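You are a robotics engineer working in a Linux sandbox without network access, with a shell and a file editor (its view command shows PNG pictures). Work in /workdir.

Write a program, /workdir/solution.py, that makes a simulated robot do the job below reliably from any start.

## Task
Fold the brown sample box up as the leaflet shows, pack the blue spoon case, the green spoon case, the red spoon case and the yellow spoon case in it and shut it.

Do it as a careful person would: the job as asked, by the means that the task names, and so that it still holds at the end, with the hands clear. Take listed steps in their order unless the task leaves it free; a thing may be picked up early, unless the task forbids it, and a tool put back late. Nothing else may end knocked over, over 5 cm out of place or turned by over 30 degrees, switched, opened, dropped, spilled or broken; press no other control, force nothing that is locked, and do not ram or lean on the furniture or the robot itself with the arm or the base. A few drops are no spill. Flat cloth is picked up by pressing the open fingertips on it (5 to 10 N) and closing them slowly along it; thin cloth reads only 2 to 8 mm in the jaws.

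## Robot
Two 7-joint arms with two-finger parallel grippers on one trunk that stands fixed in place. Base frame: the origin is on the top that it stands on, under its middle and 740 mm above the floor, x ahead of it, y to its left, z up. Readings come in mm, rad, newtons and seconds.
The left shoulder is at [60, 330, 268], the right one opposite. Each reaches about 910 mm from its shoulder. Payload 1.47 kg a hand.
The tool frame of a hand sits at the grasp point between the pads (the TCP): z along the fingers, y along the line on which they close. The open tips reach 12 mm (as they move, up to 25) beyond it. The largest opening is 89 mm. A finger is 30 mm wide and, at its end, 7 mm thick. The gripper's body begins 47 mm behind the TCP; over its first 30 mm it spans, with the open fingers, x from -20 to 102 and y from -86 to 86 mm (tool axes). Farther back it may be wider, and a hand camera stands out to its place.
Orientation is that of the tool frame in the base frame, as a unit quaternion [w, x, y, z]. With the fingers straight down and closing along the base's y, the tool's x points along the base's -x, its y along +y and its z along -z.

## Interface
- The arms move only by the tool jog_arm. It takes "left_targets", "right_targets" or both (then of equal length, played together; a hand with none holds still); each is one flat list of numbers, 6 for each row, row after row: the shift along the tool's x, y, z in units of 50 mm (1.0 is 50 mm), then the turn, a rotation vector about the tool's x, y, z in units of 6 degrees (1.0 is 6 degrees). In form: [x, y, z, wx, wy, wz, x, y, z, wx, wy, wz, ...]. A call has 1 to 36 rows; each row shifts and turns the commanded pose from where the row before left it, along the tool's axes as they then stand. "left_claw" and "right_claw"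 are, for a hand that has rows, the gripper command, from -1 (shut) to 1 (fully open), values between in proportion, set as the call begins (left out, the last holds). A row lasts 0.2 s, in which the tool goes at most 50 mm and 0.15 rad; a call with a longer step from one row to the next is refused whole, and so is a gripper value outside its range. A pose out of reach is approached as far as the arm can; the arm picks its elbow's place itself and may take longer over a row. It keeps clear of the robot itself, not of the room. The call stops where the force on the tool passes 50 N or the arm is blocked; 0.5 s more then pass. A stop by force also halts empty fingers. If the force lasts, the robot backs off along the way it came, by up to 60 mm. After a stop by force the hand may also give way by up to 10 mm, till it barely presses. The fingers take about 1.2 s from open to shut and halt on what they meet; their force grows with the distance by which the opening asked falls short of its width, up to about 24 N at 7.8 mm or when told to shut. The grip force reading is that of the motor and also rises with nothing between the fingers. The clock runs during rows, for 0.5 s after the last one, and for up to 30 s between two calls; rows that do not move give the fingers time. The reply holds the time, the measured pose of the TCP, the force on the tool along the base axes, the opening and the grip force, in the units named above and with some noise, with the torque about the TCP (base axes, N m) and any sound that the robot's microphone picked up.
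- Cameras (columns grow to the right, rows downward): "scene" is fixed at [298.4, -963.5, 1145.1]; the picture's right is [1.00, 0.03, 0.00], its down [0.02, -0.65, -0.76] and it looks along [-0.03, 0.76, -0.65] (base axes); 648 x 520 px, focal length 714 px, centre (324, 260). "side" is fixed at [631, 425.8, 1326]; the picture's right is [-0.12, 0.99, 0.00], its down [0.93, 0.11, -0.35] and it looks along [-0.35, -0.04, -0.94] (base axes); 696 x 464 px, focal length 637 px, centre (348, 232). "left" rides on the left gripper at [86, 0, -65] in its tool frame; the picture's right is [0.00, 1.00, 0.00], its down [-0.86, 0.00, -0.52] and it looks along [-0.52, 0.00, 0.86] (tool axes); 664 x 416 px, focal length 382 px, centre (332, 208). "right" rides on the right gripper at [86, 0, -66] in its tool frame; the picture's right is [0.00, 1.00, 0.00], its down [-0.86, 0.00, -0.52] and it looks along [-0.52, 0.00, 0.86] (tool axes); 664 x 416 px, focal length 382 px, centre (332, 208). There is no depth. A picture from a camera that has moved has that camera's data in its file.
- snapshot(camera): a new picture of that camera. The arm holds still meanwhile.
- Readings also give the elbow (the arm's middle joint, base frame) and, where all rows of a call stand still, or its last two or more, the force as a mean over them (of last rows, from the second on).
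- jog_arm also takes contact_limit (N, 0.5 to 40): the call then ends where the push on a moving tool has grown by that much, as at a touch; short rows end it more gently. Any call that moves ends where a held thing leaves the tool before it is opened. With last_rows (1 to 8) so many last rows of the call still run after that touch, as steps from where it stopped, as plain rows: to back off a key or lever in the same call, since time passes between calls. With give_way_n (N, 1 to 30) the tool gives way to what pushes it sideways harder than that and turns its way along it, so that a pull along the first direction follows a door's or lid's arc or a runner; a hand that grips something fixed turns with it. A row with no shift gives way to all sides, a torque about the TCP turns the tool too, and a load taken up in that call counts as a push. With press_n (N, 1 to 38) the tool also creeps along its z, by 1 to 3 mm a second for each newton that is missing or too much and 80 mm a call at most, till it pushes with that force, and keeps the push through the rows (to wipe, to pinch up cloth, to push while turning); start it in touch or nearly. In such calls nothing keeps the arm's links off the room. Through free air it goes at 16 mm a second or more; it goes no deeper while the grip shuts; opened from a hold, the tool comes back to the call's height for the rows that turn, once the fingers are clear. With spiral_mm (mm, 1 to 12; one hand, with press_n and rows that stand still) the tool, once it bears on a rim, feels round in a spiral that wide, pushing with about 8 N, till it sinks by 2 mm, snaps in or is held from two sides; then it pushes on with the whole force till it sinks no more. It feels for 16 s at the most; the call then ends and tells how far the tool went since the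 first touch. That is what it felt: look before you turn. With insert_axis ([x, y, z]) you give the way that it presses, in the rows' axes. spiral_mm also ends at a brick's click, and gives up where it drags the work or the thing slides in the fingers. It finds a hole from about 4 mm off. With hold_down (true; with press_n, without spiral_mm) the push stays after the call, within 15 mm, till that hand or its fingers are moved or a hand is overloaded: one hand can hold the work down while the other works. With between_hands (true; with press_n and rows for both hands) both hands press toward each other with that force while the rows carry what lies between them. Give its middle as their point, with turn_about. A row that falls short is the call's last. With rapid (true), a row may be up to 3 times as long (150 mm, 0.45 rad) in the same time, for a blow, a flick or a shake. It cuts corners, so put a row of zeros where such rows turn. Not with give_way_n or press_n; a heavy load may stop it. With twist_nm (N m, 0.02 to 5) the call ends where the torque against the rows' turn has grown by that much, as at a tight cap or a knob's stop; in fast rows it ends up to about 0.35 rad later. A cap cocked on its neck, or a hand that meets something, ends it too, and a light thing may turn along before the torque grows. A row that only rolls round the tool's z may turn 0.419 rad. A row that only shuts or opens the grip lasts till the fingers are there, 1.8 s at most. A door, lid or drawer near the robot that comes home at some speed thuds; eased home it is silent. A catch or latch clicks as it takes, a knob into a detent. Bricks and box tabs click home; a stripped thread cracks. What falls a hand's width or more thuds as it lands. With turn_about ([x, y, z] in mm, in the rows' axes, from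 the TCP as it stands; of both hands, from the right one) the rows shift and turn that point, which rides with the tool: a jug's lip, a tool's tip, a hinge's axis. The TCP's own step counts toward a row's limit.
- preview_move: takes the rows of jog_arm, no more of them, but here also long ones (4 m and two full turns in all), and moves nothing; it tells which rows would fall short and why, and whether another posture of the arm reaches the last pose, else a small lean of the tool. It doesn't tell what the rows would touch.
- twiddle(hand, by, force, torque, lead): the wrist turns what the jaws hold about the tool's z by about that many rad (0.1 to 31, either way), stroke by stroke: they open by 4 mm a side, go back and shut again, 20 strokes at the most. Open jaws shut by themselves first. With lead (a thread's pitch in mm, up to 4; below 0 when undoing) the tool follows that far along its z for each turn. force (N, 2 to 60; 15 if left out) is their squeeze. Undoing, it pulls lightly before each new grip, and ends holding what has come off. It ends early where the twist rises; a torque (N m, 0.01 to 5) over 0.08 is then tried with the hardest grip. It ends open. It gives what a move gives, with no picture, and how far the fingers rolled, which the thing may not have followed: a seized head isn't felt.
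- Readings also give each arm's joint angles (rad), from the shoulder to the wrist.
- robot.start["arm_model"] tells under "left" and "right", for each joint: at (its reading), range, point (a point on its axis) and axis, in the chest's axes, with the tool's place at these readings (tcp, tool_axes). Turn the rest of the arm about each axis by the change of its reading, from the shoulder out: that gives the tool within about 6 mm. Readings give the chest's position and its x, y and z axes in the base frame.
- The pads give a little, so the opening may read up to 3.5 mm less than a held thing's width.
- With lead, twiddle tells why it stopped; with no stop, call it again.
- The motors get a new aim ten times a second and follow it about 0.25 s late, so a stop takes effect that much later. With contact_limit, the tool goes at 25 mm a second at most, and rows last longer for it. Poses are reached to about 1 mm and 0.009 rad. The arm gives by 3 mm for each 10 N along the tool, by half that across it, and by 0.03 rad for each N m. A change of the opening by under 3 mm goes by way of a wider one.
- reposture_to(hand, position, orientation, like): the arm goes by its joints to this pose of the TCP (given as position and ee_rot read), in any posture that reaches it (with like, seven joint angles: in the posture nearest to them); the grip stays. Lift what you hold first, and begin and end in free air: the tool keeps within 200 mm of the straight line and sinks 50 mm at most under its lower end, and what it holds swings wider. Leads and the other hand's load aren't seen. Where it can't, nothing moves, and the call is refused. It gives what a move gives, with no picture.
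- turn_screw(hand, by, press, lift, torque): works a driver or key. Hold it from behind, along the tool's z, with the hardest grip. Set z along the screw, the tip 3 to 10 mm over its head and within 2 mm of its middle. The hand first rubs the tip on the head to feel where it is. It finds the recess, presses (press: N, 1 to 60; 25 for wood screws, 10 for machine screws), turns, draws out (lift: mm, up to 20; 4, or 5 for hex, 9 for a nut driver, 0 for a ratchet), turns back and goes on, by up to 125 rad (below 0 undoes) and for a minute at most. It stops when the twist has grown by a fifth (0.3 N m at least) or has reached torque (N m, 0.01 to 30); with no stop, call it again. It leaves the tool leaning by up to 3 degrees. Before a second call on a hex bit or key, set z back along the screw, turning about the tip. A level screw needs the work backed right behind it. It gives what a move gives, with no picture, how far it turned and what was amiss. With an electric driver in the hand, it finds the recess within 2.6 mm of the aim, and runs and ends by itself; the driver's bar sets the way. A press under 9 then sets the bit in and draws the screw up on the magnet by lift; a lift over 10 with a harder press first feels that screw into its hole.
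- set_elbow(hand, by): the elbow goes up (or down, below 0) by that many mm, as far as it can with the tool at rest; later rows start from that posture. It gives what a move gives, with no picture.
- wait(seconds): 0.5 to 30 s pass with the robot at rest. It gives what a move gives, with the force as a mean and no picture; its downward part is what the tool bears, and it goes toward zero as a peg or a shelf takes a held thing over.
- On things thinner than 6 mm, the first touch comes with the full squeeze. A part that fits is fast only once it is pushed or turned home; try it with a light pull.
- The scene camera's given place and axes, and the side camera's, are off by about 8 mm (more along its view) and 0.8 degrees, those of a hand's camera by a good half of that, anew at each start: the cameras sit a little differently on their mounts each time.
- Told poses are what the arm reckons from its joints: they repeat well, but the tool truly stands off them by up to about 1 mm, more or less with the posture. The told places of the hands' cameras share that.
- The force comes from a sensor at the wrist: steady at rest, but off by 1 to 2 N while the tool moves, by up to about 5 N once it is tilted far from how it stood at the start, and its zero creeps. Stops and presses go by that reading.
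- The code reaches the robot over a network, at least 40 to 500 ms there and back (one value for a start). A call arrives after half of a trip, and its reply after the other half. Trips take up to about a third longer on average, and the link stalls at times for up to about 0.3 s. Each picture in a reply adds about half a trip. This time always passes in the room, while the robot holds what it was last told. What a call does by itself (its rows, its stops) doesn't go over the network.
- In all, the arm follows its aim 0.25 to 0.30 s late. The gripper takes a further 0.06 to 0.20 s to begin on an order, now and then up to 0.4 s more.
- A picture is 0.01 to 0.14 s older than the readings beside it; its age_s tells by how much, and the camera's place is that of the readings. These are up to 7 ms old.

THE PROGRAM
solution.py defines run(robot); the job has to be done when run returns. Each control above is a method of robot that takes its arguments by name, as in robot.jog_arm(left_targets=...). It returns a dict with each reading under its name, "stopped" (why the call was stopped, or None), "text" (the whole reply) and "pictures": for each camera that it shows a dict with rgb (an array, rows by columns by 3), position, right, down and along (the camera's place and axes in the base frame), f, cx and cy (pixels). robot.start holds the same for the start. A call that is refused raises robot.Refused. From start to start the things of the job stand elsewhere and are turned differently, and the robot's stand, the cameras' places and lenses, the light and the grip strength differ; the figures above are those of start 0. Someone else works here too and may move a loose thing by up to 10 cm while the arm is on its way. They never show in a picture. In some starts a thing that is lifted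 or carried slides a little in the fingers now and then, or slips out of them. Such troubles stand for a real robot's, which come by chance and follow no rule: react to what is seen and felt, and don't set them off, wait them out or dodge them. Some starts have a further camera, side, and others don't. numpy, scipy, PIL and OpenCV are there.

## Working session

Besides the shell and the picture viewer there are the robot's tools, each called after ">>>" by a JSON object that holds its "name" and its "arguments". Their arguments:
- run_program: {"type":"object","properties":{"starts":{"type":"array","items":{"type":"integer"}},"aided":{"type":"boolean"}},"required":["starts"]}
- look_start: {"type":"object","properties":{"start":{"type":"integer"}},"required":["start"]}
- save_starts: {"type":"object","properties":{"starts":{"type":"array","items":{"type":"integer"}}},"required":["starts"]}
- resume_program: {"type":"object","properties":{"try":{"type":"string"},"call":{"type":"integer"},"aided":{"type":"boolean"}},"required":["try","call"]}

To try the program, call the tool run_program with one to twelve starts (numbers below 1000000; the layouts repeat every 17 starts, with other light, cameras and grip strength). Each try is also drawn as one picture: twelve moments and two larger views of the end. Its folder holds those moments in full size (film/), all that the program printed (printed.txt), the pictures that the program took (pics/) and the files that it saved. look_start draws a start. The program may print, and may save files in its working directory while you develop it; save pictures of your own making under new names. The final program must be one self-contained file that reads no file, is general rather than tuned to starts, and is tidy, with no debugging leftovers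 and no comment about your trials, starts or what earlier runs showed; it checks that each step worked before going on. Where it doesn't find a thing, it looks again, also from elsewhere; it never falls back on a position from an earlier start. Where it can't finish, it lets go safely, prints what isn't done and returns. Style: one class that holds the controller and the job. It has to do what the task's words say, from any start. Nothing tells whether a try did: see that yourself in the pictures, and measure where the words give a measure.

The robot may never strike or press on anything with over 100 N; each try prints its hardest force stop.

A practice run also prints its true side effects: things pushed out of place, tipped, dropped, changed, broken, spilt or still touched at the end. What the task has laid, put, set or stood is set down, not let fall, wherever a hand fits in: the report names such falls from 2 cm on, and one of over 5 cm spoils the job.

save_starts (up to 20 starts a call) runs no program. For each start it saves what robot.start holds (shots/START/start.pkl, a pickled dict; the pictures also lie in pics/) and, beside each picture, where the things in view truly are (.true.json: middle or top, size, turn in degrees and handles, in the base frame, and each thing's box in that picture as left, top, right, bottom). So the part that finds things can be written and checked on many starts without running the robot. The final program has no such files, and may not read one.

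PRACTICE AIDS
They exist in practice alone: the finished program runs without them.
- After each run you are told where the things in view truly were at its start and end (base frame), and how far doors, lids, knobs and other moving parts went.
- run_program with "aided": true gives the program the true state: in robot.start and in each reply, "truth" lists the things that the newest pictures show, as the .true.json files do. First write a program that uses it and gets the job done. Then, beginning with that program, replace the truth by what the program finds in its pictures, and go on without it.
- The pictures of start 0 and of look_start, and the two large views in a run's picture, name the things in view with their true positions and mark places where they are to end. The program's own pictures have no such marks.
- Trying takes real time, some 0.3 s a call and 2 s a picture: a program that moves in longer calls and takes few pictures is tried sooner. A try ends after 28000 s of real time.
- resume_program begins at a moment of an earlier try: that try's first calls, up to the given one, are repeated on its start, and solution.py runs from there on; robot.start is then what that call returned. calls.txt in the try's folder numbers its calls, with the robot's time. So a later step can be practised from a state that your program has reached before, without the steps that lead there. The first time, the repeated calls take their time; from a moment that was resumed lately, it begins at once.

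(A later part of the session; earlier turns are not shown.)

```bash
cd /workdir; cat src/d_vision.py; cat dev/s3run.py
```

```text
    # ------------------------------------------------------------------ pictures

    def snap(self, hand):
        """A picture of a hand's camera, with what the robot hides in it marked."""
        picture = self.robot.snapshot(camera=hand)['pictures'][hand]
        shot = SimpleNamespace(
            hand=hand, rgb=np.asarray(picture['rgb']), eye=np.array(picture['position'], float), f=picture['f'],
            axes=np.column_stack([picture['right'], picture['down'], picture['along']]),
            centre=np.array([picture['cx'], picture['cy']]) - .5, warmth=None,
            balls={name: self.balls_now(name)[0] for name in HANDS})
        dark = cv2.morphologyEx((shot.rgb.max(2) < 62).astype(np.uint8), cv2.MORPH_OPEN, np.ones((7, 7)))
        rays = unit(self.rays(shot, grid(*map(range, dark.shape[::-1]))[::2, ::2])).astype(np.float32)
        column = [(shoulder * (1, 1, 0) + UP * z, FOOT_RADIUS + 4)
                  for shoulder in self.shoulder.values() for z in range(0, 300, 35)]
        pole = [(U * x + UP * z, r) for x, z, r in ((0, 0, 52), (0, 40, 56), (45, 85, 50), (-35, 85, 50))]
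        hidden = np.zeros(rays.shape[:2], bool)
        for middle, radius in [*zip(shot.balls[OTHER[hand]], RADII + 8), *column, *pole]:
            off = middle - shot.eye
            hidden |= rays @ off.astype(np.float32) > np.sqrt(max(dot(off, off) - radius ** 2, 0))
        hidden = cv2.resize(hidden.T.astype(np.uint8), dark.shape[::-1], interpolation=cv2.INTER_NEAREST)
        shot.hidden = (cv2.dilate(dark, np.ones((7, 7))) | hidden) > 0
        return shot

    def camera(self, shot, mounts=None):
        """Where a picture was taken from and the camera's axes, with the error of its mount taken out."""
        mount = (self.mounts if mounts is None else mounts)[HANDS.index(shot.hand)]
        return shot.eye + shot.axes @ mount[:3], shot.axes @ Rotation.from_rotvec(mount[3:], degrees=True).as_matrix()

    def rays(self, shot, pixels, mounts=None):
        flat = (pixels - shot.centre) / shot.f
        return np.concatenate([flat, np.ones_like(flat[..., :1])], -1) @ self.camera(shot, mounts)[1].T

    def pixels(self, shot, points):
        eye, turn = self.camera(shot)
        local = (points - eye) @ turn
        return shot.centre + shot.f * local[..., :2] / np.maximum(local[..., 2:], 1e-3)

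    def sample(self, shot, image, points):
        """An image's values where rows of points are seen; NaN outside it."""
        pixels = np.clip(self.pixels(shot, points), -9, 9999).astype(np.float32)
        return cv2.remap(image, pixels, None, cv2.INTER_LINEAR, borderValue=np.nan)

    @staticmethod
    def cast(eye, rays, height=0.0):
        """Where rays from an eye meet a level plane."""
        return eye + rays * (eye[2] - height) / np.maximum(-rays[..., 2:], .08 * norm(rays)[..., None])

    def balanced(self, shot):
        return cv2.GaussianBlur(shot.rgb.astype(np.float32) + 4, (0, 0), .7) / self.tints[shot.hand]

    def warmth(self, shot):
        """How much browner than grey each pixel is: about 0.5 on card, 0 on the table, NaN where hidden."""
        if shot.warmth is None:
            red, green, blue = np.moveaxis(self.balanced(shot), -1, 0)
            warmth = np.log(red / blue)
            share = (green - blue) / np.maximum(red - blue, 1)
            other = cv2.blur(((warmth > .3) & ((share < .25) | (warmth > 1.25))).astype(np.float32), (5, 5)) > .5
            shot.warmth = np.where(shot.hidden | other, np.nan, np.clip(warmth, -.05, .8)).astype(np.float32)
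        return shot.warmth

    def balance(self, shots):
        """Take each camera's colour cast from the grey that fills most of its pictures."""
        for hand in {shot.hand for shot in shots}:
            colours = np.concatenate([shot.rgb[::6, ::6].reshape(-1, 3) for shot in shots if shot.hand == hand]) + 4.0
            ratios = np.log(colours / colours[:, 1:2])[colours[:, 1] > 80]
            grey = np.zeros(3)
            for reach in (.25, .12, .08):
                grey = np.median(ratios[abs(ratios - grey).max(1) < reach], axis=0)
            self.tints[hand] = np.exp(grey).astype(np.float32)

    # ------------------------------------------------------------------ finding the box

    def shadow(self, eye, place, folds):
        """The corners of each panel as cast on the table from an eye."""
        return [self.cast(eye, spread(place, corners) - eye)[:, :2] for corners in panels(folds).values()]

    @staticmethod
    def raster(polygons, corner, size, cell):
        mask = np.zeros(size, np.uint8)
        for polygon in polygons:
            hull = cv2.convexHull(np.int32(np.round((polygon - corner)[:, ::-1] / cell * 16)))
            cv2.fillConvexPoly(mask, hull, 1, shift=4)
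        return mask

    def plan_view(self, shot, corner, size, cell):
        """A picture laid on the table: 1 for card, -1 for anything else, 0 where hidden or too far."""
        ground = grid(np.arange(size[0]) * cell + corner[0], np.arange(size[1]) * cell + corner[1], [0])[:, :, 0]
        card = np.nan_to_num(np.clip((self.sample(shot, self.warmth(shot), ground) - .2) / .08, -1, 1))
        return card * (norm(ground - shot.eye) < 2.3 * shot.eye[2])

    def search(self, shots):
        """Put the box where its outline from above covers the most card."""
        cell, size = 5.0, (260, 400)
        card = sum(self.plan_view(shot, MAP_CORNER, size, cell) for shot in shots)
        card = np.clip(card, -1, 1).astype(np.float32)
        best = 0.0
        for angle in range(0, 360, 4):
            outline = [spread((0, 0, angle), corners)[:, :2] for corners in panels(self.folds).values()]
            mask = self.raster(outline, -60 * cell, (121, 121), cell)
            score = cv2.filter2D(card, -1, mask.astype(np.float32), borderType=cv2.BORDER_CONSTANT) / mask.sum()
            if score.max() > best:
                best = score.max()
                self.place = np.r_[MAP_CORNER[:2] + cell * np.array(np.unravel_index(score.argmax(), size)), angle]
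        return best

    def scan(self, shots, states):
        """Take whichever of these sets of crease angles explains the pictures best."""
        corner, size, cell = self.place[:2] - 360, (360, 360), 2.0
        cards = [(self.camera(shot)[0], self.plan_view(shot, corner, size, cell)) for shot in shots]
        scores = [sum((card * self.raster(self.shadow(eye, self.place, {**self.folds, **state}), corner, size, cell)).sum()
                      for eye, card in cards) for state in states]
        self.folds.update(states[int(np.argmax(np.array(scores) - .5 * np.arange(len(states))))])

    def contour(self, shot, reach):
        """Points of the box's silhouette, as shares of pairs of corners, and the card's edge seen near each."""
        eye = self.camera(shot)[0]
        polygons = self.shadow(eye, self.place, self.folds)
        corners, pairs, first = np.concatenate(polygons), [], 0
        for polygon in polygons:
            hull = cv2.convexHull(np.float32(polygon), returnPoints=False)[:, 0] + first
            first += len(polygon)
            for a, b in zip(hull, np.roll(hull, -1)):
                count = min(int(norm(corners[b] - corners[a]) / 6), 40)
                pairs += [(a, b, (k + .5) / count) for k in range(count)]
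        a, b, share = (np.array(column) for column in zip(*pairs))
        points = corners[a] + (corners[b] - corners[a]) * share[:, None]
        normals = unit(corners[b] - corners[a])[:, ::-1] * (1, -1)
        mask = self.raster(polygons, self.place[:2] - 500, (1000, 1000), 1.0)
        outer = ~np.any([mask[tuple(np.clip(np.round(points + normals * d - self.place[:2] + 500), 0, 999).astype(int).T)]
                         for d in (2, 5)], axis=0)
        offsets = np.arange(-reach - 3, reach + 3.1, .5)
        lines = points[:, None] + normals[:, None] * offsets[:, None]
        lines = np.concatenate([lines, 0 * lines[..., :1]], -1)
        windows = np.lib.stride_tricks.sliding_window_view(self.sample(shot, self.warmth(shot), lines), 13, axis=1)
        inside, outside = windows[..., :6].mean(2), windows[..., 7:].mean(2)
        drop = np.where((inside > .2) & (outside < .2), inside - outside, 0)
        found = np.argmax(drop * np.exp(-(offsets[6:-6] / reach) ** 2 * (.7 if reach > 6 else .1)), axis=1)
        rows = np.arange(len(points))
        shown = outer & (norm(points - eye[:2]) < 1.9 * eye[2]) & np.isfinite(drop + inside + outside)[:, len(offsets) // 2 - 6]
        good = shown & (drop[rows, found] > .15) & np.isfinite(inside + outside)[rows, np.minimum(found + 2, drop.shape[1] - 1)]
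        return SimpleNamespace(a=a[good], b=b[good], share=share[good, None], normals=normals[good], shown=shown.sum(),
                               pixels=self.pixels(shot, lines[rows, found + 6])[good],
                               close=(abs(offsets[found + 6])[good] < 2.6).sum())

    def fit(self, shots, creases=(), reaches=(12, 6, 4), calibrate=False):
        """Fit the box's place, some creases and, if asked, the cameras' mounts; gives the share of outline that fits."""
        spreads = np.r_[20, 20, 8, np.full(len(creases), 8.0), np.tile([3, 3, 3, .3, .3, .3], 2 * calibrate)]
        prior = np.r_[self.place, [self.folds.get(name, 0.0) for name in creases], np.zeros(12 * calibrate)]
        values = np.r_[prior[:3 + len(creases)], self.mounts.ravel()[:12 * calibrate]]

        def unpack(x):
            return (x[:3], {**self.folds, **dict(zip(creases, x[3:]))}, x[-12:].reshape(2, 6) if calibrate else self.mounts)

        def misses(x):
            place, folds, mounts = unpack(x)
            corners, parts = spread(place, np.concatenate(list(panels(folds).values()))), []
            for shot, seen in zip(shots, contours):
                eye = self.camera(shot, mounts)[0]
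                model = self.cast(eye, corners[seen.a] * (1 - seen.share) + corners[seen.b] * seen.share - eye)
                miss = model - self.cast(eye, self.rays(shot, seen.pixels, mounts))
                parts.append(dot(miss[:, :2], seen.normals) * np.minimum(1, 350 / norm(model - eye)))
            miss = np.concatenate(parts) / scale
            return np.r_[np.sign(miss) * np.sqrt(np.log1p(miss ** 2)), 2 * (x - prior) / spreads]

        for reach in reaches:
            contours, scale = [self.contour(shot, reach) for shot in shots], reach / 4
            values = least_squares(misses, values, x_scale=spreads, max_nfev=12).x
            self.place, self.folds, self.mounts = unpack(values)
        contours = [self.contour(shot, 4) for shot in shots]
        return sum(seen.close for seen in contours) / max(sum(seen.shown for seen in contours), 25)

    # ------------------------------------------------------------------ finding the cases

    def sight_case(self, shot, colour):
        """The place of a case in a picture and how nearly it has a case's size, or None."""
        hue, saturation, value = np.moveaxis(cv2.cvtColor(self.balanced(shot) / 255, cv2.COLOR_RGB2HSV), -1, 0)
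        low, high = HUES[colour]
        mask = ((hue - low) % 360 < high - low) & (saturation > (.3 if colour == 'green' else .52)) & (value > .12)
        mask = cv2.morphologyEx(mask.astype(np.uint8), cv2.MORPH_OPEN, np.ones((2, 2)))
        labels, count = ndimage.label(cv2.dilate(mask, np.ones((5, 5))))
        eye, best = self.camera(shot)[0], None
        for label in range(1, count + 1):
            blob = labels == label
            pixels = np.argwhere(blob & (mask > 0))[:, ::-1]
            if len(pixels) < 120:
                continue
            points = self.cast(eye, self.rays(shot, cv2.convexHull(np.int32(pixels))[:, 0]), 13.0)
            middle, size, angle = cv2.minAreaRect(np.float32(points[:, :2]))
            angle += 90 * (size[0] < size[1])
            slant = abs((np.r_[middle, 0] - eye) @ yaw(angle))[:2] / (eye[2] - 13)
            error = abs(np.sort(size)[::-1] - CASE[:2] - .8 * CASE[2] * slant).max()
            cut = blob[[0, -1]].any() or blob[:, [0, -1]].any() or (blob & shot.hidden).sum() > .1 * blob.sum()
            error += 8 * cut + 3 * norm(slant)
            if error < 26 and (best is None or error < best[1]):
                best = np.r_[middle, angle], error
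        return best

    def spot_cases(self, shots, colours):
        """Note where these cases are; gives those that were seen."""
        seen = []
        for colour in colours:
            sights = [sight for sight in (self.sight_case(shot, colour) for shot in shots) if sight]
            if sights:
                self.cases[colour] = min(sights, key=lambda sight: sight[1])[0]
                seen.append(colour)
        return seen

    # ------------------------------------------------------------------ mapping the room

    def depth(self, first, second):
        """Points on the edges that two pictures of one camera, a step apart, both show."""
        (eye, turn), (other_eye, other_turn) = self.camera(first), self.camera(second)
        across = unit(other_eye - eye)
        common = axes(turn[:, 2] - across * dot(turn[:, 2], across), across)
        size = first.hidden.shape[::-1] if abs(dot(across, turn[:, 0])) > .7 else first.hidden.shape
        lens, level_lens = (np.array([[first.f, 0, x], [0, first.f, y], [0, 0, 1]])
                            for x, y in (first.centre, np.divide(size, 2)))
        warps = [level_lens @ common.T @ own @ np.linalg.inv(lens) for own in (turn, other_turn)]
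        greys = [cv2.warpPerspective(cv2.GaussianBlur(cv2.cvtColor(shot.rgb, cv2.COLOR_RGB2GRAY), (0, 0), .9), warp, size,
                                     borderMode=cv2.BORDER_REPLICATE) for shot, warp in zip((first, second), warps)]
        matcher = cv2.StereoSGBM_create(0, 160, 7, P1=200, P2=800, disp12MaxDiff=1, preFilterCap=63,
                                        uniquenessRatio=25, speckleWindowSize=60, speckleRange=1)
        shifts = matcher.compute(*(np.pad(grey, ((0, 0), (160, 0)), 'edge') for grey in greys))[:, 160:] / 16
        slope_x, slope_y = (abs(cv2.Sobel(greys[0], cv2.CV_32F, *order)) / 8 for order in ((1, 0), (0, 1)))
        hidden, other_hidden = (cv2.warpPerspective(np.uint8(shot.hidden), warp, size, borderValue=1)
                                for shot, warp in zip((first, second), warps))
        rows, columns = np.nonzero((shifts > 20) & (slope_x > 2.2) & (slope_x > .6 * slope_y) & (hidden == 0))
        matched = np.int32(columns - shifts[rows, columns])
        keep = (matched > 6) & (other_hidden[rows, np.maximum(matched, 0)] == 0)
        rows, columns = rows[keep], columns[keep]
        rays = np.c_[columns, rows, np.ones(len(rows))] @ np.linalg.inv(level_lens).T @ common.T
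        points = eye + rays * (first.f * norm(other_eye - eye) / shifts[rows, columns])[:, None]
        return points[(points[:, 2] > -12) & (norm(points - eye) < 700)]

    def robot_parts(self):
        """Points that fill the pole between the arms, its foot and its bracket."""
        points = grid(np.arange(-80, 81, CELL), np.arange(-50, 51, CELL), np.arange(0, 450, CELL)).reshape(-1, 3)
        x, y, z = points.T
        return points[(np.hypot(x, y) < np.where(z < 70, 50, 25)) | ((abs(y) < 35) & (z > 60) & (z < 110))]

    def chart(self, points, inside):
        """Make the fields of distance from things and from where a wall might stand."""
        def distances(solids):
            cells = np.round((solids - MAP_CORNER) / CELL).astype(int)
            empty = np.ones(MAP_SHAPE, bool)
            empty[tuple(cells[np.all((cells >= 0) & (cells < MAP_SHAPE), axis=1)].T)] = False
            return ndimage.distance_transform_edt(empty, CELL)

        self.inside = np.concatenate([self.inside, inside])
        walls = ConvexHull(self.inside[:, :2]).equations
        ground = MAP_CORNER[:2] + CELL * grid(*map(range, MAP_SHAPE[:2]))
        within = -(ground @ walls[:, :2].T + walls[:, 2]).max(-1)
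        self.things = points
        self.field = np.minimum(distances(np.concatenate([points, self.robot_parts()])), within[..., None])

    @staticmethod
    def discs(middles, radii):
        return (np.asarray(middles)[:, None] + heading(np.arange(0, 360, 15)) * np.reshape(radii, (-1, 1, 1))).reshape(-1, 3)

    def table_edges(self, points):
        """Long straight lines at the table's height with the robot and the box on one side, as half-planes."""
        stands = np.array([self.place, *self.shoulder.values(), *self.cases.values()])[:, :2]
        cells = np.unique(np.round(points[:, :2] / 6), axis=0) * 6
        lines = []
        for _ in range(8):
            normals = heading(np.arange(0, 180, .5))[:, :2]
            votes = np.array([np.histogram(cells @ normal, 800, (-1600, 1600))[0] for normal in normals])
            votes = ndimage.convolve1d(votes, [1, 2, 1], axis=1)
            turn, step = np.unravel_index(votes.argmax(), votes.shape)
            normal, offset = normals[turn], step * 4.0 - 1598
            on = abs(cells @ normal - offset) < 9
            along = np.unique(np.round(cells[on] @ (normal[::-1] * (1, -1)) / 20))
            cells = cells[~on]
            if len(along) < 8:
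                break
            sides = np.sign(offset - stands @ normal)
            if np.ptp(along) >= 13 and abs(sides.sum()) == len(sides):
                lines.append(np.r_[-normal, offset] * sides[0])
        return np.reshape(lines, (-1, 3))

    def map_room(self, triples):
        """Sort what the stereo pictures show into the robot, the box, the table's edges and other things."""
        clouds = []
        for middle, *others in triples:
            points = np.concatenate([self.depth(middle, other) for other in others])
            off = np.min([(norm(points[:, None] - balls) - RADII).min(1) for balls in middle.balls.values()], axis=0)
            clouds.append(points[off > 25])
        points = np.concatenate(clouds)
        off = [norm(points[:, :2] - shoulder[:2]) - FOOT_RADIUS for shoulder in self.shoulder.values()]
        off.append(cKDTree(self.robot_parts()).query(points)[0] - 8)
        points = points[np.min(off, axis=0) > 10]
        corner, size = self.place[:2] - 500, (500, 500)
        outline = [spread(self.place, corners)[:, :2] for corners in panels(self.folds).values()]
        on_box = cv2.dilate(self.raster(outline, corner, size, 2.0), np.ones((9, 9)))
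        points = points[on_box[tuple(np.clip((points[:, :2] - corner) / 2, 0, 499).astype(int).T)] == 0]
        cells, index, counts = np.unique(np.round(points / 6), axis=0, return_inverse=True, return_counts=True)
        points = np.stack([np.bincount(index.ravel(), column) for column in points.T], -1) / counts[:, None]
        crowd = np.array([counts[near].sum() for near in cKDTree(points).query_ball_point(points, 18)])
        extent = cKDTree(points).query_ball_point(points, 40, return_length=True)
        tall = (points[:, 2] > 9) & (crowd > 60) & (extent > 25)
        alone = cKDTree(np.r_[points[tall, :2], [[0, 0]]]).query(points[:, :2])[0] > 14
        lines = self.table_edges(points[alone & (points[:, 2] < 9)])
        self.table = np.concatenate([self.table, lines])
        things = points[~alone & (crowd > 60) & (points[:, 2] > -4)]
        things = things[(self.support(things) > 12) | (things[:, 2] > 20)]
        work = np.r_[spread(self.place, edges(self.folds)), np.reshape(list(self.cases.values()), (-1, 3))]
        self.chart(np.maximum(things, (-np.inf, -np.inf, 0)), self.discs(work, 150))

    def support(self, points):
        """How far points lie inside the table's edges."""
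        return (points[..., :2] @ self.table[:, :2].T + self.table[:, 2]).min(-1, initial=999)

    # ------------------------------------------------------------------ looking round

    def lookouts(self, hand, targets):
        """Free poses to look down from, and which of the targets each shows."""
        spots = grid(np.arange(0, 520, 50), np.arange(-700, 701, 50), [LOOKOUT]).reshape(-1, 3)
        turns = np.array([axes(-UP, heading(angle)) for angle in range(0, 360, 30)])
        points, turns = np.repeat(spots, len(turns), 0), np.tile(turns, (len(spots), 1, 1))
        free = np.min([self.room(hand, points + turns @ step, turns) for step in (0 * U, *STEREO_STEPS)], axis=0) > 10
        points, turns = points[free], turns[free]
        eyes = points + turns @ CAMERA_PLACE
        sight = targets - eyes[:, None]
        local = sight @ (turns @ CAMERA_AXES)
        right, down = np.moveaxis(local[..., :2] / np.maximum(local[..., 2:], 1), -1, 0)
        shown = (abs(right) < .72) & (down > -.42) & (down < np.where(abs(right) < .25, .08, .4))
        for foot in (*self.shoulder.values(), 0 * U):
            flat, off = sight[..., :2], foot[:2] - eyes[:, None, :2]
            nearest = flat * np.clip(dot(off, flat) / np.maximum(dot(flat, flat), 1), 0, 1)[..., None]
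            shown &= norm(nearest - off) > FOOT_RADIUS
        return list(zip(points, turns)), shown

    def views(self, targets, hands=HANDS, again=.1):
        """Go to one lookout after the other, each the best for what is least seen yet; yields the hand."""
        options = [(hand, pose, shown) for hand in hands for pose, shown in zip(*self.lookouts(hand, targets))]
        weights = np.ones((len(options), len(targets)))
        shown = np.array([option[2] for option in options]).reshape(weights.shape)
        sides = np.array([option[1][1][:, 0] for option in options])
        for _ in range(min(len(options), 16)):
            far = np.array([norm(pose[0] - self.aim[hand][0]) for hand, pose, _ in options])
            best = int(np.argmax((weights * shown).sum(1) * (1 - far / 4000)))
            hand, pose, seen = options[best]
            gain = (weights[best] * seen).mean()
            alike = (1 + sides @ sides[best]) / 2
            weights[:, seen] *= (again + (1 - again) * again * (1 - alike))[:, None]
            try:
                self.travel({hand: pose})
            except Trouble:
                self.aim = {name: self.pose(name) for name in HANDS}
                weights[best] = 0
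                continue
            yield hand, gain

    def stereo(self, hand):
        """Three pictures of a hand's camera: from where it is and from a step along each of its picture's axes."""
        start, shots = self.aim[hand], [self.snap(hand)]
        for step in STEREO_STEPS:
            self.jog({hand: [moved(start, start[1] @ step)]}, rest=1)
            shots.append(self.snap(hand))
        return shots

def run(robot):
    import pickle,time
    np.set_printoptions(precision=1,suppress=True,linewidth=200)
    j=Job(robot); T={}; triples=[]; cal=[]
    try:
        j.jog({},gaps={h:0 for h in HANDS},rest=1)
        area=grid(np.arange(0,601,50),np.arange(-650,651,50),[0]).reshape(-1,3)
        for hand,gain in j.views(area):
            triples.append(j.stereo(hand)); print(hand,round(gain,2),j.aim[hand][0],j.aim[hand][1][:,0],j.last['time_s'])
            if gain<.05 or len(triples)>7: break
        shots=[t[0] for t in triples]; j.balance(shots); print(j.search(shots),j.place,j.fit(shots,reaches=(24,12,6)),j.place)
        for h in HANDS:
            for _,(hand,gain) in zip(range(2),j.views(spread(j.place,edges({})),[h],again=.5)):
                cal.append(j.snap(h)); print(hand,round(gain,2),j.aim[hand][0],j.aim[hand][1][:,0],j.last['time_s'])
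    except Trouble as e: print(e)
    finally:
        for s in cal+sum(triples,[]): s.warmth=None
        pickle.dump((triples,cal,robot.start),open('survey.pkl','wb'))
```

```bash
cd /workdir; cat dev/ops.py dev/fake.py; cat dev/base.py | sed -n 1,130p
```

```text
D=[0,0,-1]
class Hinge:
    def __init__(s,b,c,out,L,x): s.b=b; s.c=np.array([c[0],c[1],0.]); s.o=np.array([out[0],out[1],0.]); s.L=L; s.x=x
    def at(s,d,z,zdir=D): return s.b.tip(s.c+s.o*d+[0,0,z],zdir,s.x)
def lift(b,h,H,N,deg,steps=(8,10,12)):
    n=-H.o; L=H.L
    b.go(h,[H.at(L+12,30),H.at(L+12,3)],say=False)
    b.go(h,[H.at(L+12,-.6)],step=.8,say=False)
    for i in range(3):
        if b.F(h)[2]>1: break
        b.rel(h,[0,0,-.6],say=False)
    def push(): return -b.F(h)@b.Rb@n
    log=[b.F(h)[2]]
    b.rel(h,n*6.5,step=1,say=False)
    for i in range(7):
        log+=[push()]
        if push()>N-1.5: break
        b.rel(h,n*min(3,(N-push())/3),step=.5,say=False)
    print('pre',np.array(log),b.Rb.T@(b.pose(h)[0]-b.O),b.F(h)[2])
    a=0; log=[]
    def axial(a): return push()*cd(a)+b.F(h)[2]*sd(a)
    for da in steps:
        p,R=b.cmd[h]; c=b.Rb@(n*cd(a)-[0,0,sd(a)])*np.clip((N-axial(a))/4,-1.5,1.5)
        wps=[(p+c*(t-a)/da+b.Rb@(n*L*(cd(a)-cd(t))+[0,0,L*(sd(t)-sd(a))]),R) for t in np.linspace(a,a+da,6)[1:]]
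        b.go(h,wps,say=False); a+=da; log+=[axial(a),push()*sd(a)-b.F(h)[2]*cd(a)]
        if axial(a)<1.5 or a>=deg: break
    print('lift',np.array(log))
    truth(b,(h,),'held')
    b.go(h,[(b.cmd[h][0]+b.Rb@(H.o*10+[0,0,10]),None),H.at(L+14,45)],say=False); truth(b,(h,))
def over(b,h,H,a0,a1=171,r=33):
    L=H.L; m=L*sd(a0)
    P=[H.at(L+14,1),H.at(L*cd(a0)+6.5-2,1)]
    P+=[H.at(L*cd(a)+6.5-2,1+L*sd(a)-m) for a in np.linspace(a0,50,8)[1:]]
    P+=[H.at(L*cd(a)+8,min(r,1+L*sd(50)-m)) for a in (60,70,80)]
    P+=[H.at(r*cd(a)+1.5*sd(a)+6.5*(1 if a<150 else (180-a)/30),1.5+r*sd(a)-1.5*cd(a)) for a in np.linspace(90,a1,10)]
    b.go(h,P,step=6,still=1); truth(b,(h,),'held')
    b.rel(h,[0,0,65],step=15,say=False); truth(b,(h,),'free')
def ear(b,h,su,sv,x,a1=160,r=36):
    P=[]
    for a in np.linspace(-45,a1,18):
        c=np.array([r*cd(a),r*sd(a)]); nrm=np.array([sd(a),-cd(a)])
        c=c+nrm*(1.5+15*abs(nrm[0])+12*abs(nrm[1]))
        P.append((su*(63.5+c[0]),sv*(91.5-c[1])))
    b.go(h,[b.tip((*P[0],70),D,x),b.tip((*P[0],16),D,x)],say=False)
    b.go(h,[b.tip((*p,16),D,x) for p in P],still=1); truth(b,(h,),'held')
    b.go(h,[b.tip((*p,16),D,x) for p in P[-2:-10:-2]]+[b.tip((*P[-8],70),D,x)],say=False); truth(b,(h,),'free')
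def unhold(b):
    h=b.holder; b.rel(h,[0,0,8],say=False); b.holder=None; b.cmd[h]=b.pose(h); b.rel(h,[0,0,70],say=False)
import numpy as np, pickle
from scipy.spatial.transform import Rotation as Rot
class Fake:
    class Refused(Exception): pass
    def __init__(s,n,S):
        s.S=S; s.start=pickle.load(open(f'shots/{n}/start.pkl','rb')); s.last=dict(s.start); s.t=0; s.n=n; s.P={}; s.calls=0
        s.j=S.Job.__new__(S.Job); s.j.shoulder={'left':np.array([60,330,268.]),'right':np.array([60,-330,268.])}
        for h in ('left','right'):
            w,x,y,z=s.start[h+'_ee_rot']; s.P[h]=[np.array(s.start[h+'_position'],float),Rot.from_quat([x,y,z,w]).as_matrix()]
    def put(s,h,p,R):
        s.P[h]=[p,R]; q=Rot.from_matrix(R).as_quat(); s.last=dict(s.last); s.last[h+'_position']=list(p); s.last[h+'_ee_rot']=[q[3],*q[:3]]
        s.last[h+'_joint angles']=list(s.j.posture(h,p[None],R[None])[1][0])
    def jog_arm(s,**k):
        s.calls+=1
        for h in ('left','right'):
            r=np.array(k.get(h+'_targets',[])).reshape(-1,6); p,R=s.P[h]
            for a in r:
                assert np.linalg.norm(a[:3])<=1 and np.linalg.norm(np.radians(a[3:]*6))<=.15
                p=p+R@a[:3]*50; R=R@Rot.from_rotvec(np.radians(a[3:]*6)).as_matrix()
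            s.put(h,p,R)
            if h+'_claw' in k: s.last[h+'_finger_gap']=(k[h+'_claw']+1)*44.4
        s.t+=len(r)*.2+.8; s.last['time_s']=s.t; return s.last
    def reposture_to(s,hand,position,orientation,like):
        s.calls+=1; w,x,y,z=orientation; s.t+=1+np.abs(np.array(like)-s.last[hand+'_joint angles']).max()
        s.put(hand,np.array(position),Rot.from_quat([x,y,z,w]).as_matrix()); s.last['time_s']=s.t; return s.last
    def snapshot(s,camera):
        p,R=s.P[camera]; A=R@s.S.CAMERA_AXES; pic=dict(s.start['pictures'][camera]); pic.update(position=p+R@s.S.CAMERA_PLACE,right=A[:,0],down=A[:,1],along=A[:,2])
        return dict(s.last,pictures={camera:pic})
import numpy as np, cv2, time
from scipy.spatial.transform import Rotation as Rot, Slerp
from PIL import Image
np.set_printoptions(precision=1, suppress=True, linewidth=200)

def unit(v):
    v=np.asarray(v,float); return v/np.linalg.norm(v)
def quat_R(q): return Rot.from_quat([q[1],q[2],q[3],q[0]]).as_matrix()
def R_quat(R):
    q=Rot.from_matrix(R).as_quat(); return [float(q[3]),float(q[0]),float(q[1]),float(q[2])]
def rot(axis,deg): return Rot.from_rotvec(unit(axis)*np.radians(deg)).as_matrix()
def frame(z,x):
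    z=unit(z); x=np.asarray(x,float); x=unit(x-z*(x@z)); return np.column_stack([x,np.cross(z,x),z])
DOWN=np.array([[-1.,0,0],[0,1,0],[0,0,-1]])
class B:
    def __init__(s,robot):
        s.r=robot; s.last=robot.start; s.model=robot.start.get('arm_model') or MODEL; s.cmd={h:s.pose(h) for h in ('left','right')}
    def pose(s,h): return np.array(s.last[h+'_position'],float), quat_R(s.last[h+'_ee_rot'])
    def F(s,h): return np.array(s.last[h+'_ft_force'])
    def W(s,u,v,z): return s.O+s.Rb@[u,v,0]+[0,0,z]
    def tip(s,pt,z,x,L=24.3,dy=0,dx=0):
        R=s.Rb@frame(z,x); return s.W(*pt)-R@[dx,dy,L],R
    def rows(s,h,wps,step=45,turn=0.14):
        p,R=s.cmd[h]; out=[]
        for q,Q in wps:
            q=np.asarray(q,float); Q=R if Q is None else Q
            rv=Rot.from_matrix(R.T@Q).as_rotvec()
            n=max(1,int(np.ceil(max(np.linalg.norm(q-p)/step,np.linalg.norm(rv)/turn))))
            d=(q-p)/n; dR=Rot.from_rotvec(rv/n).as_matrix()
            for i in range(n):
                out.append(list(R.T@d/50)+list(np.degrees(rv/n)/6)); R=R@dR
            p=q;R=Q
        return out,(p,R)
    def go(s,h,wps,claw=None,step=45,turn=0.14,say=True,still=0,**kw):
        rows,end=s.rows(h,wps,step,turn); rows+=[[0]*6]*still
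        while rows:
            a={h+'_targets':[float(x) for r in rows[:36] for x in r]}; rows=rows[36:]
            if claw is not None: a[h+'_claw']=claw
            o='left' if h=='right' else 'right'
            if getattr(s,'holder',None)==o: a[o+'_targets']=[0.]*len(a[h+'_targets'])
            s.last=s.r.jog_arm(**a,**kw)
            if s.last['stopped']: break
        s.cmd[h]=end
        o='left' if h=='right' else 'right'
        if getattr(s,'holder',None)!=o: s.cmd[o]=s.pose(o)
        if s.last['stopped'] or 'press_n' in kw or 'give_way_n' in kw: s.cmd[h]=s.pose(h)
        err=s.pose(h)[0]-end[0]
        if say or s.last['stopped']:
            print(h[0],s.Rb.T@(s.pose(h)[0]-s.O),'err',s.Rb.T@err,'F',s.Rb.T@s.F(h),'gap',s.last[h+'_finger_gap'],'H%.0f'%s.F(o)[2],(s.last['stopped'] or '')[:14])
        return s.last
    def rel(s,h,d,**kw):
        return s.go(h,[(s.cmd[h][0]+s.Rb@np.array(d,float),s.cmd[h][1])],**kw)
    def claw(s,h,c,n=6): return s.go(h,[s.cmd[h]],claw=c,still=n)
    def snap(s,c,name=None):
        o=s.r.snapshot(camera=c); p=o['pictures'][c]
        if name: Image.fromarray(p['rgb']).save(name+'.png')
        return o
def sd(a): return np.sin(np.radians(a))
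def cd(a): return np.cos(np.radians(a))
SH={'left front ear':'LFE','right front ear':'RFE','left back ear':'LBE','right back ear':'RBE','left side':'LS','right side':'RS','front wall':'FW','wall top':'WT','inner wall':'IW','back wall':'BW','lid':'LID','lid flap':'FL','left lid wing':'LW','right lid wing':'RW'}
def truth(b,cams=('scene',),tag=''):
    T={}
    for c in cams:
        o=b.r.snapshot(camera=c)
        for t in o['truth']: T[t['name']]=t
    bx=T.get('brown sample box')
    s=' '.join(f"{SH[n[17:]]}={t['now']:.0f}" for n,t in T.items() if 'now' in t and n[17:] in SH and abs(t['now'])>0.5)
    if bx:
        a=np.radians(bx['yaw']-90); b.O=np.array([bx['centre'][0],bx['centre'][1],0.]); b.Rb=rot([0,0,1],bx['yaw']-90)
        print('  T',tag,bx['centre'],bx['yaw'],'tilt',bx['tilt'],s)
    b.T=T
    return T
def tipz(gap): return -30.7+np.sqrt(55.**2-(gap/2-9.6)**2)+0.85
def cl(gap): return float(np.clip(gap/44.4-1,-1,1))
def skew(a): return np.array([[0,-a[2],a[1]],[a[2],0,-a[0]],[-a[1],a[0],0]])
def rotvec(R):
    v=np.array([R[2,1]-R[1,2],R[0,2]-R[2,0],R[1,0]-R[0,1]])/2; s=np.linalg.norm(v); c=(np.trace(R)-1)/2
    if s<1e-6: return v if c>0 else Rot.from_matrix(R).as_rotvec()
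    return v*np.arctan2(s,c)/s
class Arm:
    def __init__(s,m,chest):
        s.at=np.array(m['at']); s.lo,s.hi=np.array(m['range']).T
        s.pt=np.array(m['point'])+chest; s.ax=np.array([unit(a) for a in m['axis']])
        s.tcp=np.array(m['tcp'])+chest; s.R=Rot.from_matrix(np.array(m['tool_axes']).T).as_matrix()
        s.K=[skew(a) for a in s.ax]; s.K2=[k@k for k in s.K]; s.sg=s.ax[0,2]
    def fk(s,q):
        R=np.eye(3); t=np.zeros(3); P=np.empty((7,3)); A=np.empty((7,3))
        for i,d in enumerate(q-s.at):
            P[i]=R@s.pt[i]+t; A[i]=R@s.ax[i]
            R=R@(np.eye(3)+np.sin(d)*s.K[i]+(1-np.cos(d))*s.K2[i]); t=P[i]-R@s.pt[i]
        return R@s.tcp+t,R@s.R,P,A
    def ik(s,p,R,q,iters=60):
        q=np.array(q,float)
        for _ in range(iters):
            c,C,P,A=s.fk(q); e=np.r_[(p-c)/300,rotvec(R@C.T)]
            if np.abs(e).max()<1e-3: return q
            J=np.vstack([np.cross(A,c-P).T/300,A.T]); Ji=J.T@np.linalg.inv(J@J.T+1e-3*np.eye(6))
            d=Ji@e; d*=min(1,.4/np.abs(d).max()); q=q+d
            q[6]=(q[6]+np.pi)%(2*np.pi)-np.pi
            q[:6]=np.clip(q[:6],s.lo[:6]+.02,s.hi[:6]-.02)
        return None
    def solve(s,p,R):
        w=p-R[:,2]*200-s.pt[0]
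        return s.ik(p,R,[s.sg*np.arctan2(w[1],w[0]),0,0,2.2,0,1.0,0])
def transit(b,h,p,R,high=170,**kw):
    if not hasattr(b,'arm'): b.arm={k:Arm(b.model[k],np.array([0,0,268.])) for k in ('left','right')}
    A=b.arm[h]; p0,R0=b.cmd[h]; q0=np.array(b.last[h+'_joint angles'])
    a=np.r_[p0[:2],max(p0[2],high)]; e=np.r_[p[:2],max(p[2],high)]
    qa=A.ik(a,R0,q0); qe=A.solve(e,R)

    n=int(np.abs(qe-qa).max()/.1)+1
    wps=[(a,R0)]
    for t in np.arange(1,n)/n:
        c,C,_,_=A.fk(qa+t*(qe-qa)); c[2]=max(c[2],min(a[2],e[2])); wps.append((c,C))
    b.go(h,wps+[(e,R),(p,R)],**kw)

MODEL={'left': {'at': [-1.50465, -0.26459, -0.0391, 1.98601, -0.0103, 1.41895, 1.60169], 'range': [[-3.05433, 3.05433], [-2.02458, 2.05949], [-3.05433, 3.05433], [-0.05236, 3.15905], [-3.05433, 3.05433], [-1.65806, 3.10669], [-3.05433, 3.05433]], 'point': [[60.0, 330.0, 0.0], [60.0, 330.0, 0.0], [54.9, 253.5, 282.8], [56.2, 304.2, 296.6], [65.9, 654.3, 321.8], [65.9, 654.3, 321.8], [68.2, 730.4, 224.8]], 'axis': [[0.0, 0.0, -1.0], [-0.9978, 0.066, 0.0], [0.0173, 0.261, -0.9652], [-0.9995, 0.0283, -0.0102], [-0.0295, -0.9882, 0.1501], [-0.9996, 0.0298, -0.0001], [-0.0001, -0.0012, 1.0]], 'slides': [False, False, False, False, False, False, False], 'tcp': [68.2, 730.6, 75.0], 'tool_axes': [[-1.0, -0.0011, -0.0001], [-0.0011, 1.0, 0.0012], [0.0001, 0.0012, -1.0]]}, 'right': {'at': [0.76899, 0.11606, 0.1199, 1.73486, -0.01396, 1.29067, -2.2499], 'range': [[-3.05433, 3.05433], [-2.02458, 2.05949], [-3.05433, 3.05433], [-0.05236, 3.15905], [-3.05433, 3.05433], [-1.65806, 3.10669], [-3.05433, 3.05433]], 'point': [[60.0, -330.0, 0.0], [60.0, -330.0, 0.0], [84.4, -306.4, 291.1], [117.2, -265.9, 285.0], [338.2, 6.3, 265.1], [338.2, 6.3, 265.1], [386.0, 65.5, 168.2]], 'axis': [[0.0, 0.0, 1.0], [-0.6954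, 0.7187, 0.0], [0.0832, 0.0805, 0.9933], [-0.7758, 0.6309, 0.0139], [0.6035, 0.7482, -0.2756], [-0.7783, 0.6279, 0.0004], [0.0003, 0.001, -1.0]], 'slides': [False, False, False, False, False, False, False], 'tcp': [386.0, 65.7, 18.4], 'tool_axes': [[-1.0, -0.0001, -0.0003], [-0.0001, 1.0, 0.001], [0.0003, 0.001, -1.0]]}}

def axis(b,h,d): return [float(x) for x in b.cmd[h][1].T@b.Rb@unit(d)]
def hold(b,h,n=25):
    p,R=b.cmd[h]; low=p[2]+R[2,2]*24.3-6.5*abs(R[2,1])-15*abs(R[2,0])
    b.rel(h,[0,0,5-low],say=False); b.holder=h; b.rel(h,[0,0,-3],step=.6,say=False); rehold(b,h,n)
def rehold(b,h,n=22):
    log=[]
    for i in range(10):
        f=b.F(h)[2]; log.append(f)
        if f>n-3: break
        b.rel(h,[0,0,-(1.5 if f<5 else 1 if f<11 else .5)],step=.5,say=False)
    print('hold',np.array(log),b.Rb.T@b.F(h))
def ang(b,n): return b.T.get('brown sample box '+n,{'now':0})['now']
```

>>> {"name": "run_program", "arguments": {"starts": [0,1,2,3,4,5,6,7,8,9,10,11], "aided": true}}

```text
start 0: the program ran to its end; ended at 50 s after 50 calls; force stops 0; side effects: none; picture: runs/042_start0/film.png
truly, at the start (base frame, mm): brown sample box middle [269.0, 130.0, 2.0], turned 102.0 degrees; blue spoon case middle [264.0, 371.0, 14.0], turned 82.0 degrees; brown sample box inside top [267.0, 130.0, 3.0], turned 102.0 degrees; green spoon case middle [282.0, 467.0, 14.0], turned 77.0 degrees; red spoon case middle [191.0, 384.0, 14.0], turned 75.0 degrees; yellow spoon case middle [209.0, 481.0, 14.0], turned 81.0 degrees; brown sample box left front ear middle [384.0, 38.0, 2.0], turned to -0.0 degrees (shut 90.0, open 0.0); brown sample box front wall middle [357.0, 150.0, 2.0], turned to -0.0 degrees (shut 90.0, open 0.0); brown sample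 box wall top middle [383.0, 156.0, 2.0], turned to -0.0 degrees (shut 90.0, open 0.0); brown sample box inner wall middle [409.0, 161.0, 2.0], turned to -0.0 degrees (shut 90.0, open 0.0); brown sample box left side middle [293.0, 18.0, 2.0], turned to 0.0 degrees (shut 90.0, open 0.0); blue t-shirt middle [19.0, 701.0, 22.0], its own corners (two of the hem, then the upper outer ends) [[-140.0, 810.0, 40.0], [129.0, 801.0, 34.0], [176.0, 678.0, 20.0], [-119.0, 655.0, 36.0]], the middle of its top edge [54.0, 576.0, 44.0], 23% lying open; laundry basket middle [15.0, 700.0, 25.0], turned 90.0 degrees; brown sample box left back ear middle [206.0, -1.0, 2.0], turned to 0.0 degrees (shut 90.0, open 0.0); brown sample box right front ear middle [334.0, 263.0, 2.0], turned to -0.0 degrees (shut 90.0, open 0.0); brown sample box back wall middle [180.0, 111.0, 2.0], turned to -0.0 degrees (shut 90.0, open 0.0)
truly, at the end (base frame, mm): brown sample box middle [269.0, 130.0, 2.0], turned 102.0 degrees; blue spoon case middle [264.0, 371.0, 14.0], turned 82.0 degrees; brown sample box inside top [267.0, 130.0, 3.0], turned 102.0 degrees; green spoon case middle [282.0, 467.0, 14.0], turned 77.0 degrees; red spoon case middle [191.0, 384.0, 14.0], turned 75.0 degrees; yellow spoon case middle [209.0, 481.0, 14.0], turned 81.0 degrees; steel tray middle [237.0, 426.0, 6.0], turned 79.0 degrees; brown sample box left side middle [293.0, 18.0, 2.0], turned to 0.0 degrees (shut 90.0, open 0.0); blue t-shirt middle [19.0, 701.0, 22.0], its own corners (two of the hem, then the upper outer ends) [[-140.0, 810.0, 40.0], [129.0, 801.0, 34.0], [176.0, 678.0, 20.0], [-119.0, 655.0, 36.0]], the middle of its top edge [54.0, 576.0, 44.0], 23% lying open; laundry basket middle [15.0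, 700.0, 25.0], turned 90.0 degrees; brown sample box left front ear middle [384.0, 38.0, 2.0], turned to -0.0 degrees (shut 90.0, open 0.0); brown sample box left back ear middle [206.0, -1.0, 2.0], turned to 0.0 degrees (shut 90.0, open 0.0); brown sample box front wall middle [357.0, 150.0, 2.0], turned to -0.0 degrees (shut 90.0, open 0.0); brown sample box back wall middle [180.0, 111.0, 2.0], turned to -0.0 degrees (shut 90.0, open 0.0); brown sample box wall top middle [383.0, 156.0, 2.0], turned to -0.0 degrees (shut 90.0, open 0.0); brown sample box left lid wing middle [117.0, -10.0, 2.0], turned to 0.0 degrees (shut 90.0, open 0.0)
truly, parts that move: brown sample box left front ear turns from 90 (shut) to 0 (open) degrees: -0 at the start, -0 to -0 on the way, -0 at the end; brown sample box front wall turns from 90 (shut) to 0 (open) degrees: -0 at the start, -0 to -0 on the way, -0 at the end; brown sample box wall top turns from 90 (shut) to 0 (open) degrees: -0 at the start, -0 to -0 on the way, -0 at the end; brown sample box inner wall turns from 90 (shut) to 0 (open) degrees: -0 at the start, -0 to -0 on the way, -0 at the end; brown sample box left side turns from 90 (shut) to 0 (open) degrees: 0 at the start, 0 to 0 on the way, 0 at the end; brown sample box left back ear turns from 90 (shut) to 0 (open) degrees: 0 at the start, 0 to 0 on the way, 0 at the end; brown sample box right front ear turns from 90 (shut) to 0 (open) degrees: -0 at the start, -0 to -0 on the way, -0 at the end; brown sample box back wall turns from 90 (shut) to 0 (open) degrees: -0 at the start, -0 to -0 on the way, -0 at the end
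right 0.22 [211.5  50.  246.6] [-1.  0.  0.] 6.6
left 0.17 [180.8 633.3 246.6] [-0.5  0.9  0. ] 11.3
right 0.17 [116.7  19.2 246.6] [-0.9  0.5  0. ] 15.8
left 0.11 [438.5 400.  246.6] [1. 0. 0.] 21.9
right 0.07 [319.2 -66.7 246.6] [0.5 0.9 0. ] 26.8
left 0.04 [469.2 383.3 246.6] [0.5 0.9 0. ] 31.9
0.8305155090428846 [265. 130.  12.] 0.3613138686131387 [268.5 129.   12.5]
left 0.73 [400. 200. 270.] [0.5 0.9 0. ] 35.4
left 0.61 [200.   0. 270.] [-0. -1.  0.] 40.0
right 0.75 [300.   0. 270.] [ 0.5 -0.9  0. ] 45.5
right 0.36 [300.   0. 270.] [-0. -1.  0.] 50.3

start 1: the program ran to its end; ended at 79 s after 58 calls; force stops 0; side effects: none; picture: runs/042_start1/film.png
truly, at the start (base frame, mm): brown sample box middle [200.0, 258.0, 2.0], turned 99.0 degrees; blue spoon case middle [324.0, 514.0, 14.0], turned 88.0 degrees; brown sample box inside top [198.0, 258.0, 3.0], turned 99.0 degrees; green spoon case middle [334.0, 611.0, 14.0], turned 83.0 degrees; red spoon case middle [251.0, 521.0, 14.0], turned 81.0 degrees; yellow spoon case middle [260.0, 618.0, 14.0], turned 87.0 degrees; blue t-shirt middle [19.0, 751.0, 22.0], its own corners (two of the hem, then the upper outer ends) [[-140.0, 860.0, 40.0], [130.0, 851.0, 34.0], [176.0, 728.0, 20.0], [-119.0, 705.0, 36.0]], the middle of its top edge [54.0, 626.0, 44.0], 23% lying open; laundry basket middle [15.0, 750.0, 25.0], turned 90.0 degrees; brown sample box left front ear middle [310.0, 160.0, 2.0], turned to -0.0 degrees (shut 90.0, open 0.0); brown sample box left side middle [219.0, 145.0, 2.0], turned to 0.0 degrees (shut 90.0, open 0.0); brown sample box inner wall middle [342.0, 282.0, 2.0], turned to 0.0 degrees (shut 90.0, open 0.0); brown sample box wall top middle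 [316.0, 277.0, 2.0], turned to -0.0 degrees (shut 90.0, open 0.0); brown sample box front wall middle [289.0, 273.0, 2.0], turned to -0.0 degrees (shut 90.0, open 0.0); steel tray middle [292.0, 566.0, 6.0], turned 85.0 degrees
truly, at the end (base frame, mm): brown sample box middle [200.0, 258.0, 2.0], turned 99.0 degrees; blue spoon case middle [324.0, 514.0, 14.0], turned 88.0 degrees; brown sample box inside top [198.0, 258.0, 3.0], turned 99.0 degrees; green spoon case middle [334.0, 611.0, 14.0], turned 83.0 degrees; red spoon case middle [251.0, 521.0, 14.0], turned 81.0 degrees; yellow spoon case middle [260.0, 618.0, 14.0], turned 87.0 degrees; brown sample box left side middle [219.0, 145.0, 2.0], turned to 0.0 degrees (shut 90.0, open 0.0); brown sample box left back ear middle [130.0, 130.0, 2.0], turned to 0.0 degrees (shut 90.0, open 0.0); brown sample box left front ear middle [310.0, 160.0, 2.0], turned to -0.0 degrees (shut 90.0, open 0.0); brown sample box back wall middle [111.0, 243.0, 2.0], turned to -0.0 degrees (shut 90.0, open 0.0); steel tray middle [292.0, 566.0, 6.0], turned 85.0 degrees; brown sample box front wall middle [289.0, 273.0, 2.0], turned to -0.0 degrees (shut 90.0, open 0.0); brown sample box left lid wing middle [42.0, 126.0, 2.0], turned to 0.0 degrees (shut 90.0, open 0.0); brown sample box wall top middle [316.0, 277.0, 2.0], turned to -0.0 degrees (shut 90.0, open 0.0); brown sample box right side middle [181.0, 372.0, 2.0], turned to 0.0 degrees (shut 90.0, open 0.0); brown sample box lid middle [27.0, 229.0, 2.0], turned to -0.0 degrees (shut 90.0, open 0.0)
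truly, parts that move: brown sample box left front ear turns from 90 (shut) to 0 (open) degrees: -0 at the start, -0 to -0 on the way, -0 at the end; brown sample box left side turns from 90 (shut) to 0 (open) degrees: 0 at the start, 0 to 0 on the way, 0 at the end; brown sample box inner wall turns from 90 (shut) to 0 (open) degrees: 0 at the start, 0 to 0 on the way, 0 at the end; brown sample box wall top turns from 90 (shut) to 0 (open) degrees: -0 at the start, -0 to -0 on the way, -0 at the end; brown sample box front wall turns from 90 (shut) to 0 (open) degrees: -0 at the start, -0 to -0 on the way, -0 at the end; brown sample box left back ear turns from 90 (shut) to 0 (open) degrees: 0 at the start, 0 to 0 on the way, 0 at the end; brown sample box left lid wing turns from 90 (shut) to 0 (open) degrees: 0 at the start, 0 to 0 on the way, 0 at the end; brown sample box back wall turns from 90 (shut) to 0 (open) degrees: -0 at the start, -0 to -0 on the way, -0 at the end
right 0.22 [211.5   0.  246.6] [-1.  0.  0.] 8.7
right 0.18 [ 438.5 -350.   246.6] [1. 0. 0.] 16.8
left 0.16 [130.8 583.3 246.6] [-0.5  0.9  0. ] 23.6
right 0.12 [ 469.2 -266.7  246.6] [0.5 0.9 0. ] 30.7
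right 0.12 [ 350.  -138.5  246.6] [-0. -1.  0.] 40.0
left 0.08 [ 50.  688.5 246.6] [0. 1. 0.] 46.8
right 0.05 [300.  138.5 246.6] [0. 1. 0.] 55.7
right 0.05 [419.2 166.7 246.6] [ 0.5 -0.9  0. ] 65.7
0.7833162105825477 [200. 260.   8.] 0.42134831460674155 [198.4 255.7   9.1]
left 0.23 [100. 550. 270.] [0. 1. 0.] 69.8
left 0.11 [150. 550. 270.] [-0.9  0.5  0. ] 73.4
right 0.76 [200. 100. 270.] [ 0.5 -0.9  0. ] 76.2
right 0.4 [200. 150. 270.] [ 0.5 -0.9  0. ] 78.1

start 2: the program ran to its end; ended at 73 s after 60 calls; force stops 0; side effects: none; picture: runs/042_start2/film.png
truly, at the start (base frame, mm): brown sample box middle [252.0, -396.0, 2.0], turned -25.0 degrees; blue spoon case middle [480.0, -476.0, 14.0], turned -114.0 degrees; brown sample box inside top [252.0, -395.0, 3.0], turned -25.0 degrees; green spoon case middle [435.0, -563.0, 14.0], turned -119.0 degrees; red spoon case middle [546.0, -510.0, 14.0], turned -121.0 degrees; yellow spoon case middle [501.0, -597.0, 14.0], turned -115.0 degrees; box leaflet middle [589.0, -83.0, 133.0], turned -46.0 degrees; brown sample box lid flap middle [359.0, -164.0, 2.0], turned to 0.0 degrees (shut 90.0, open 0.0); brown sample box right side middle [356.0, -445.0, 2.0], turned to 0.0 degrees (shut 90.0, open 0.0); brown sample box right front ear middle [317.0, -529.0, 2.0], turned to -0.0 degrees (shut 90.0, open 0.0); brown sample box lid middle [325.0, -237.0, 2.0], turned to -0.0 degrees (shut 90.0, open 0.0); brown sample box left lid wing middle [232.0, -191.0, 2.0], turned to 0.0 degrees (shut 90.0, open 0.0); steel tray middle [490.0, -537.0, 6.0], turned -117.0 degrees; brown sample box right back ear middle [394.0, -363.0, 2.0], turned to 0.0 degrees (shut 90.0, open 0.0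); brown sample box right lid wing middle [421.0, -279.0, 2.0], turned to 0.0 degrees (shut 90.0, open 0.0); brown sample box front wall middle [214.0, -478.0, 2.0], turned to -0.0 degrees (shut 90.0, open 0.0)
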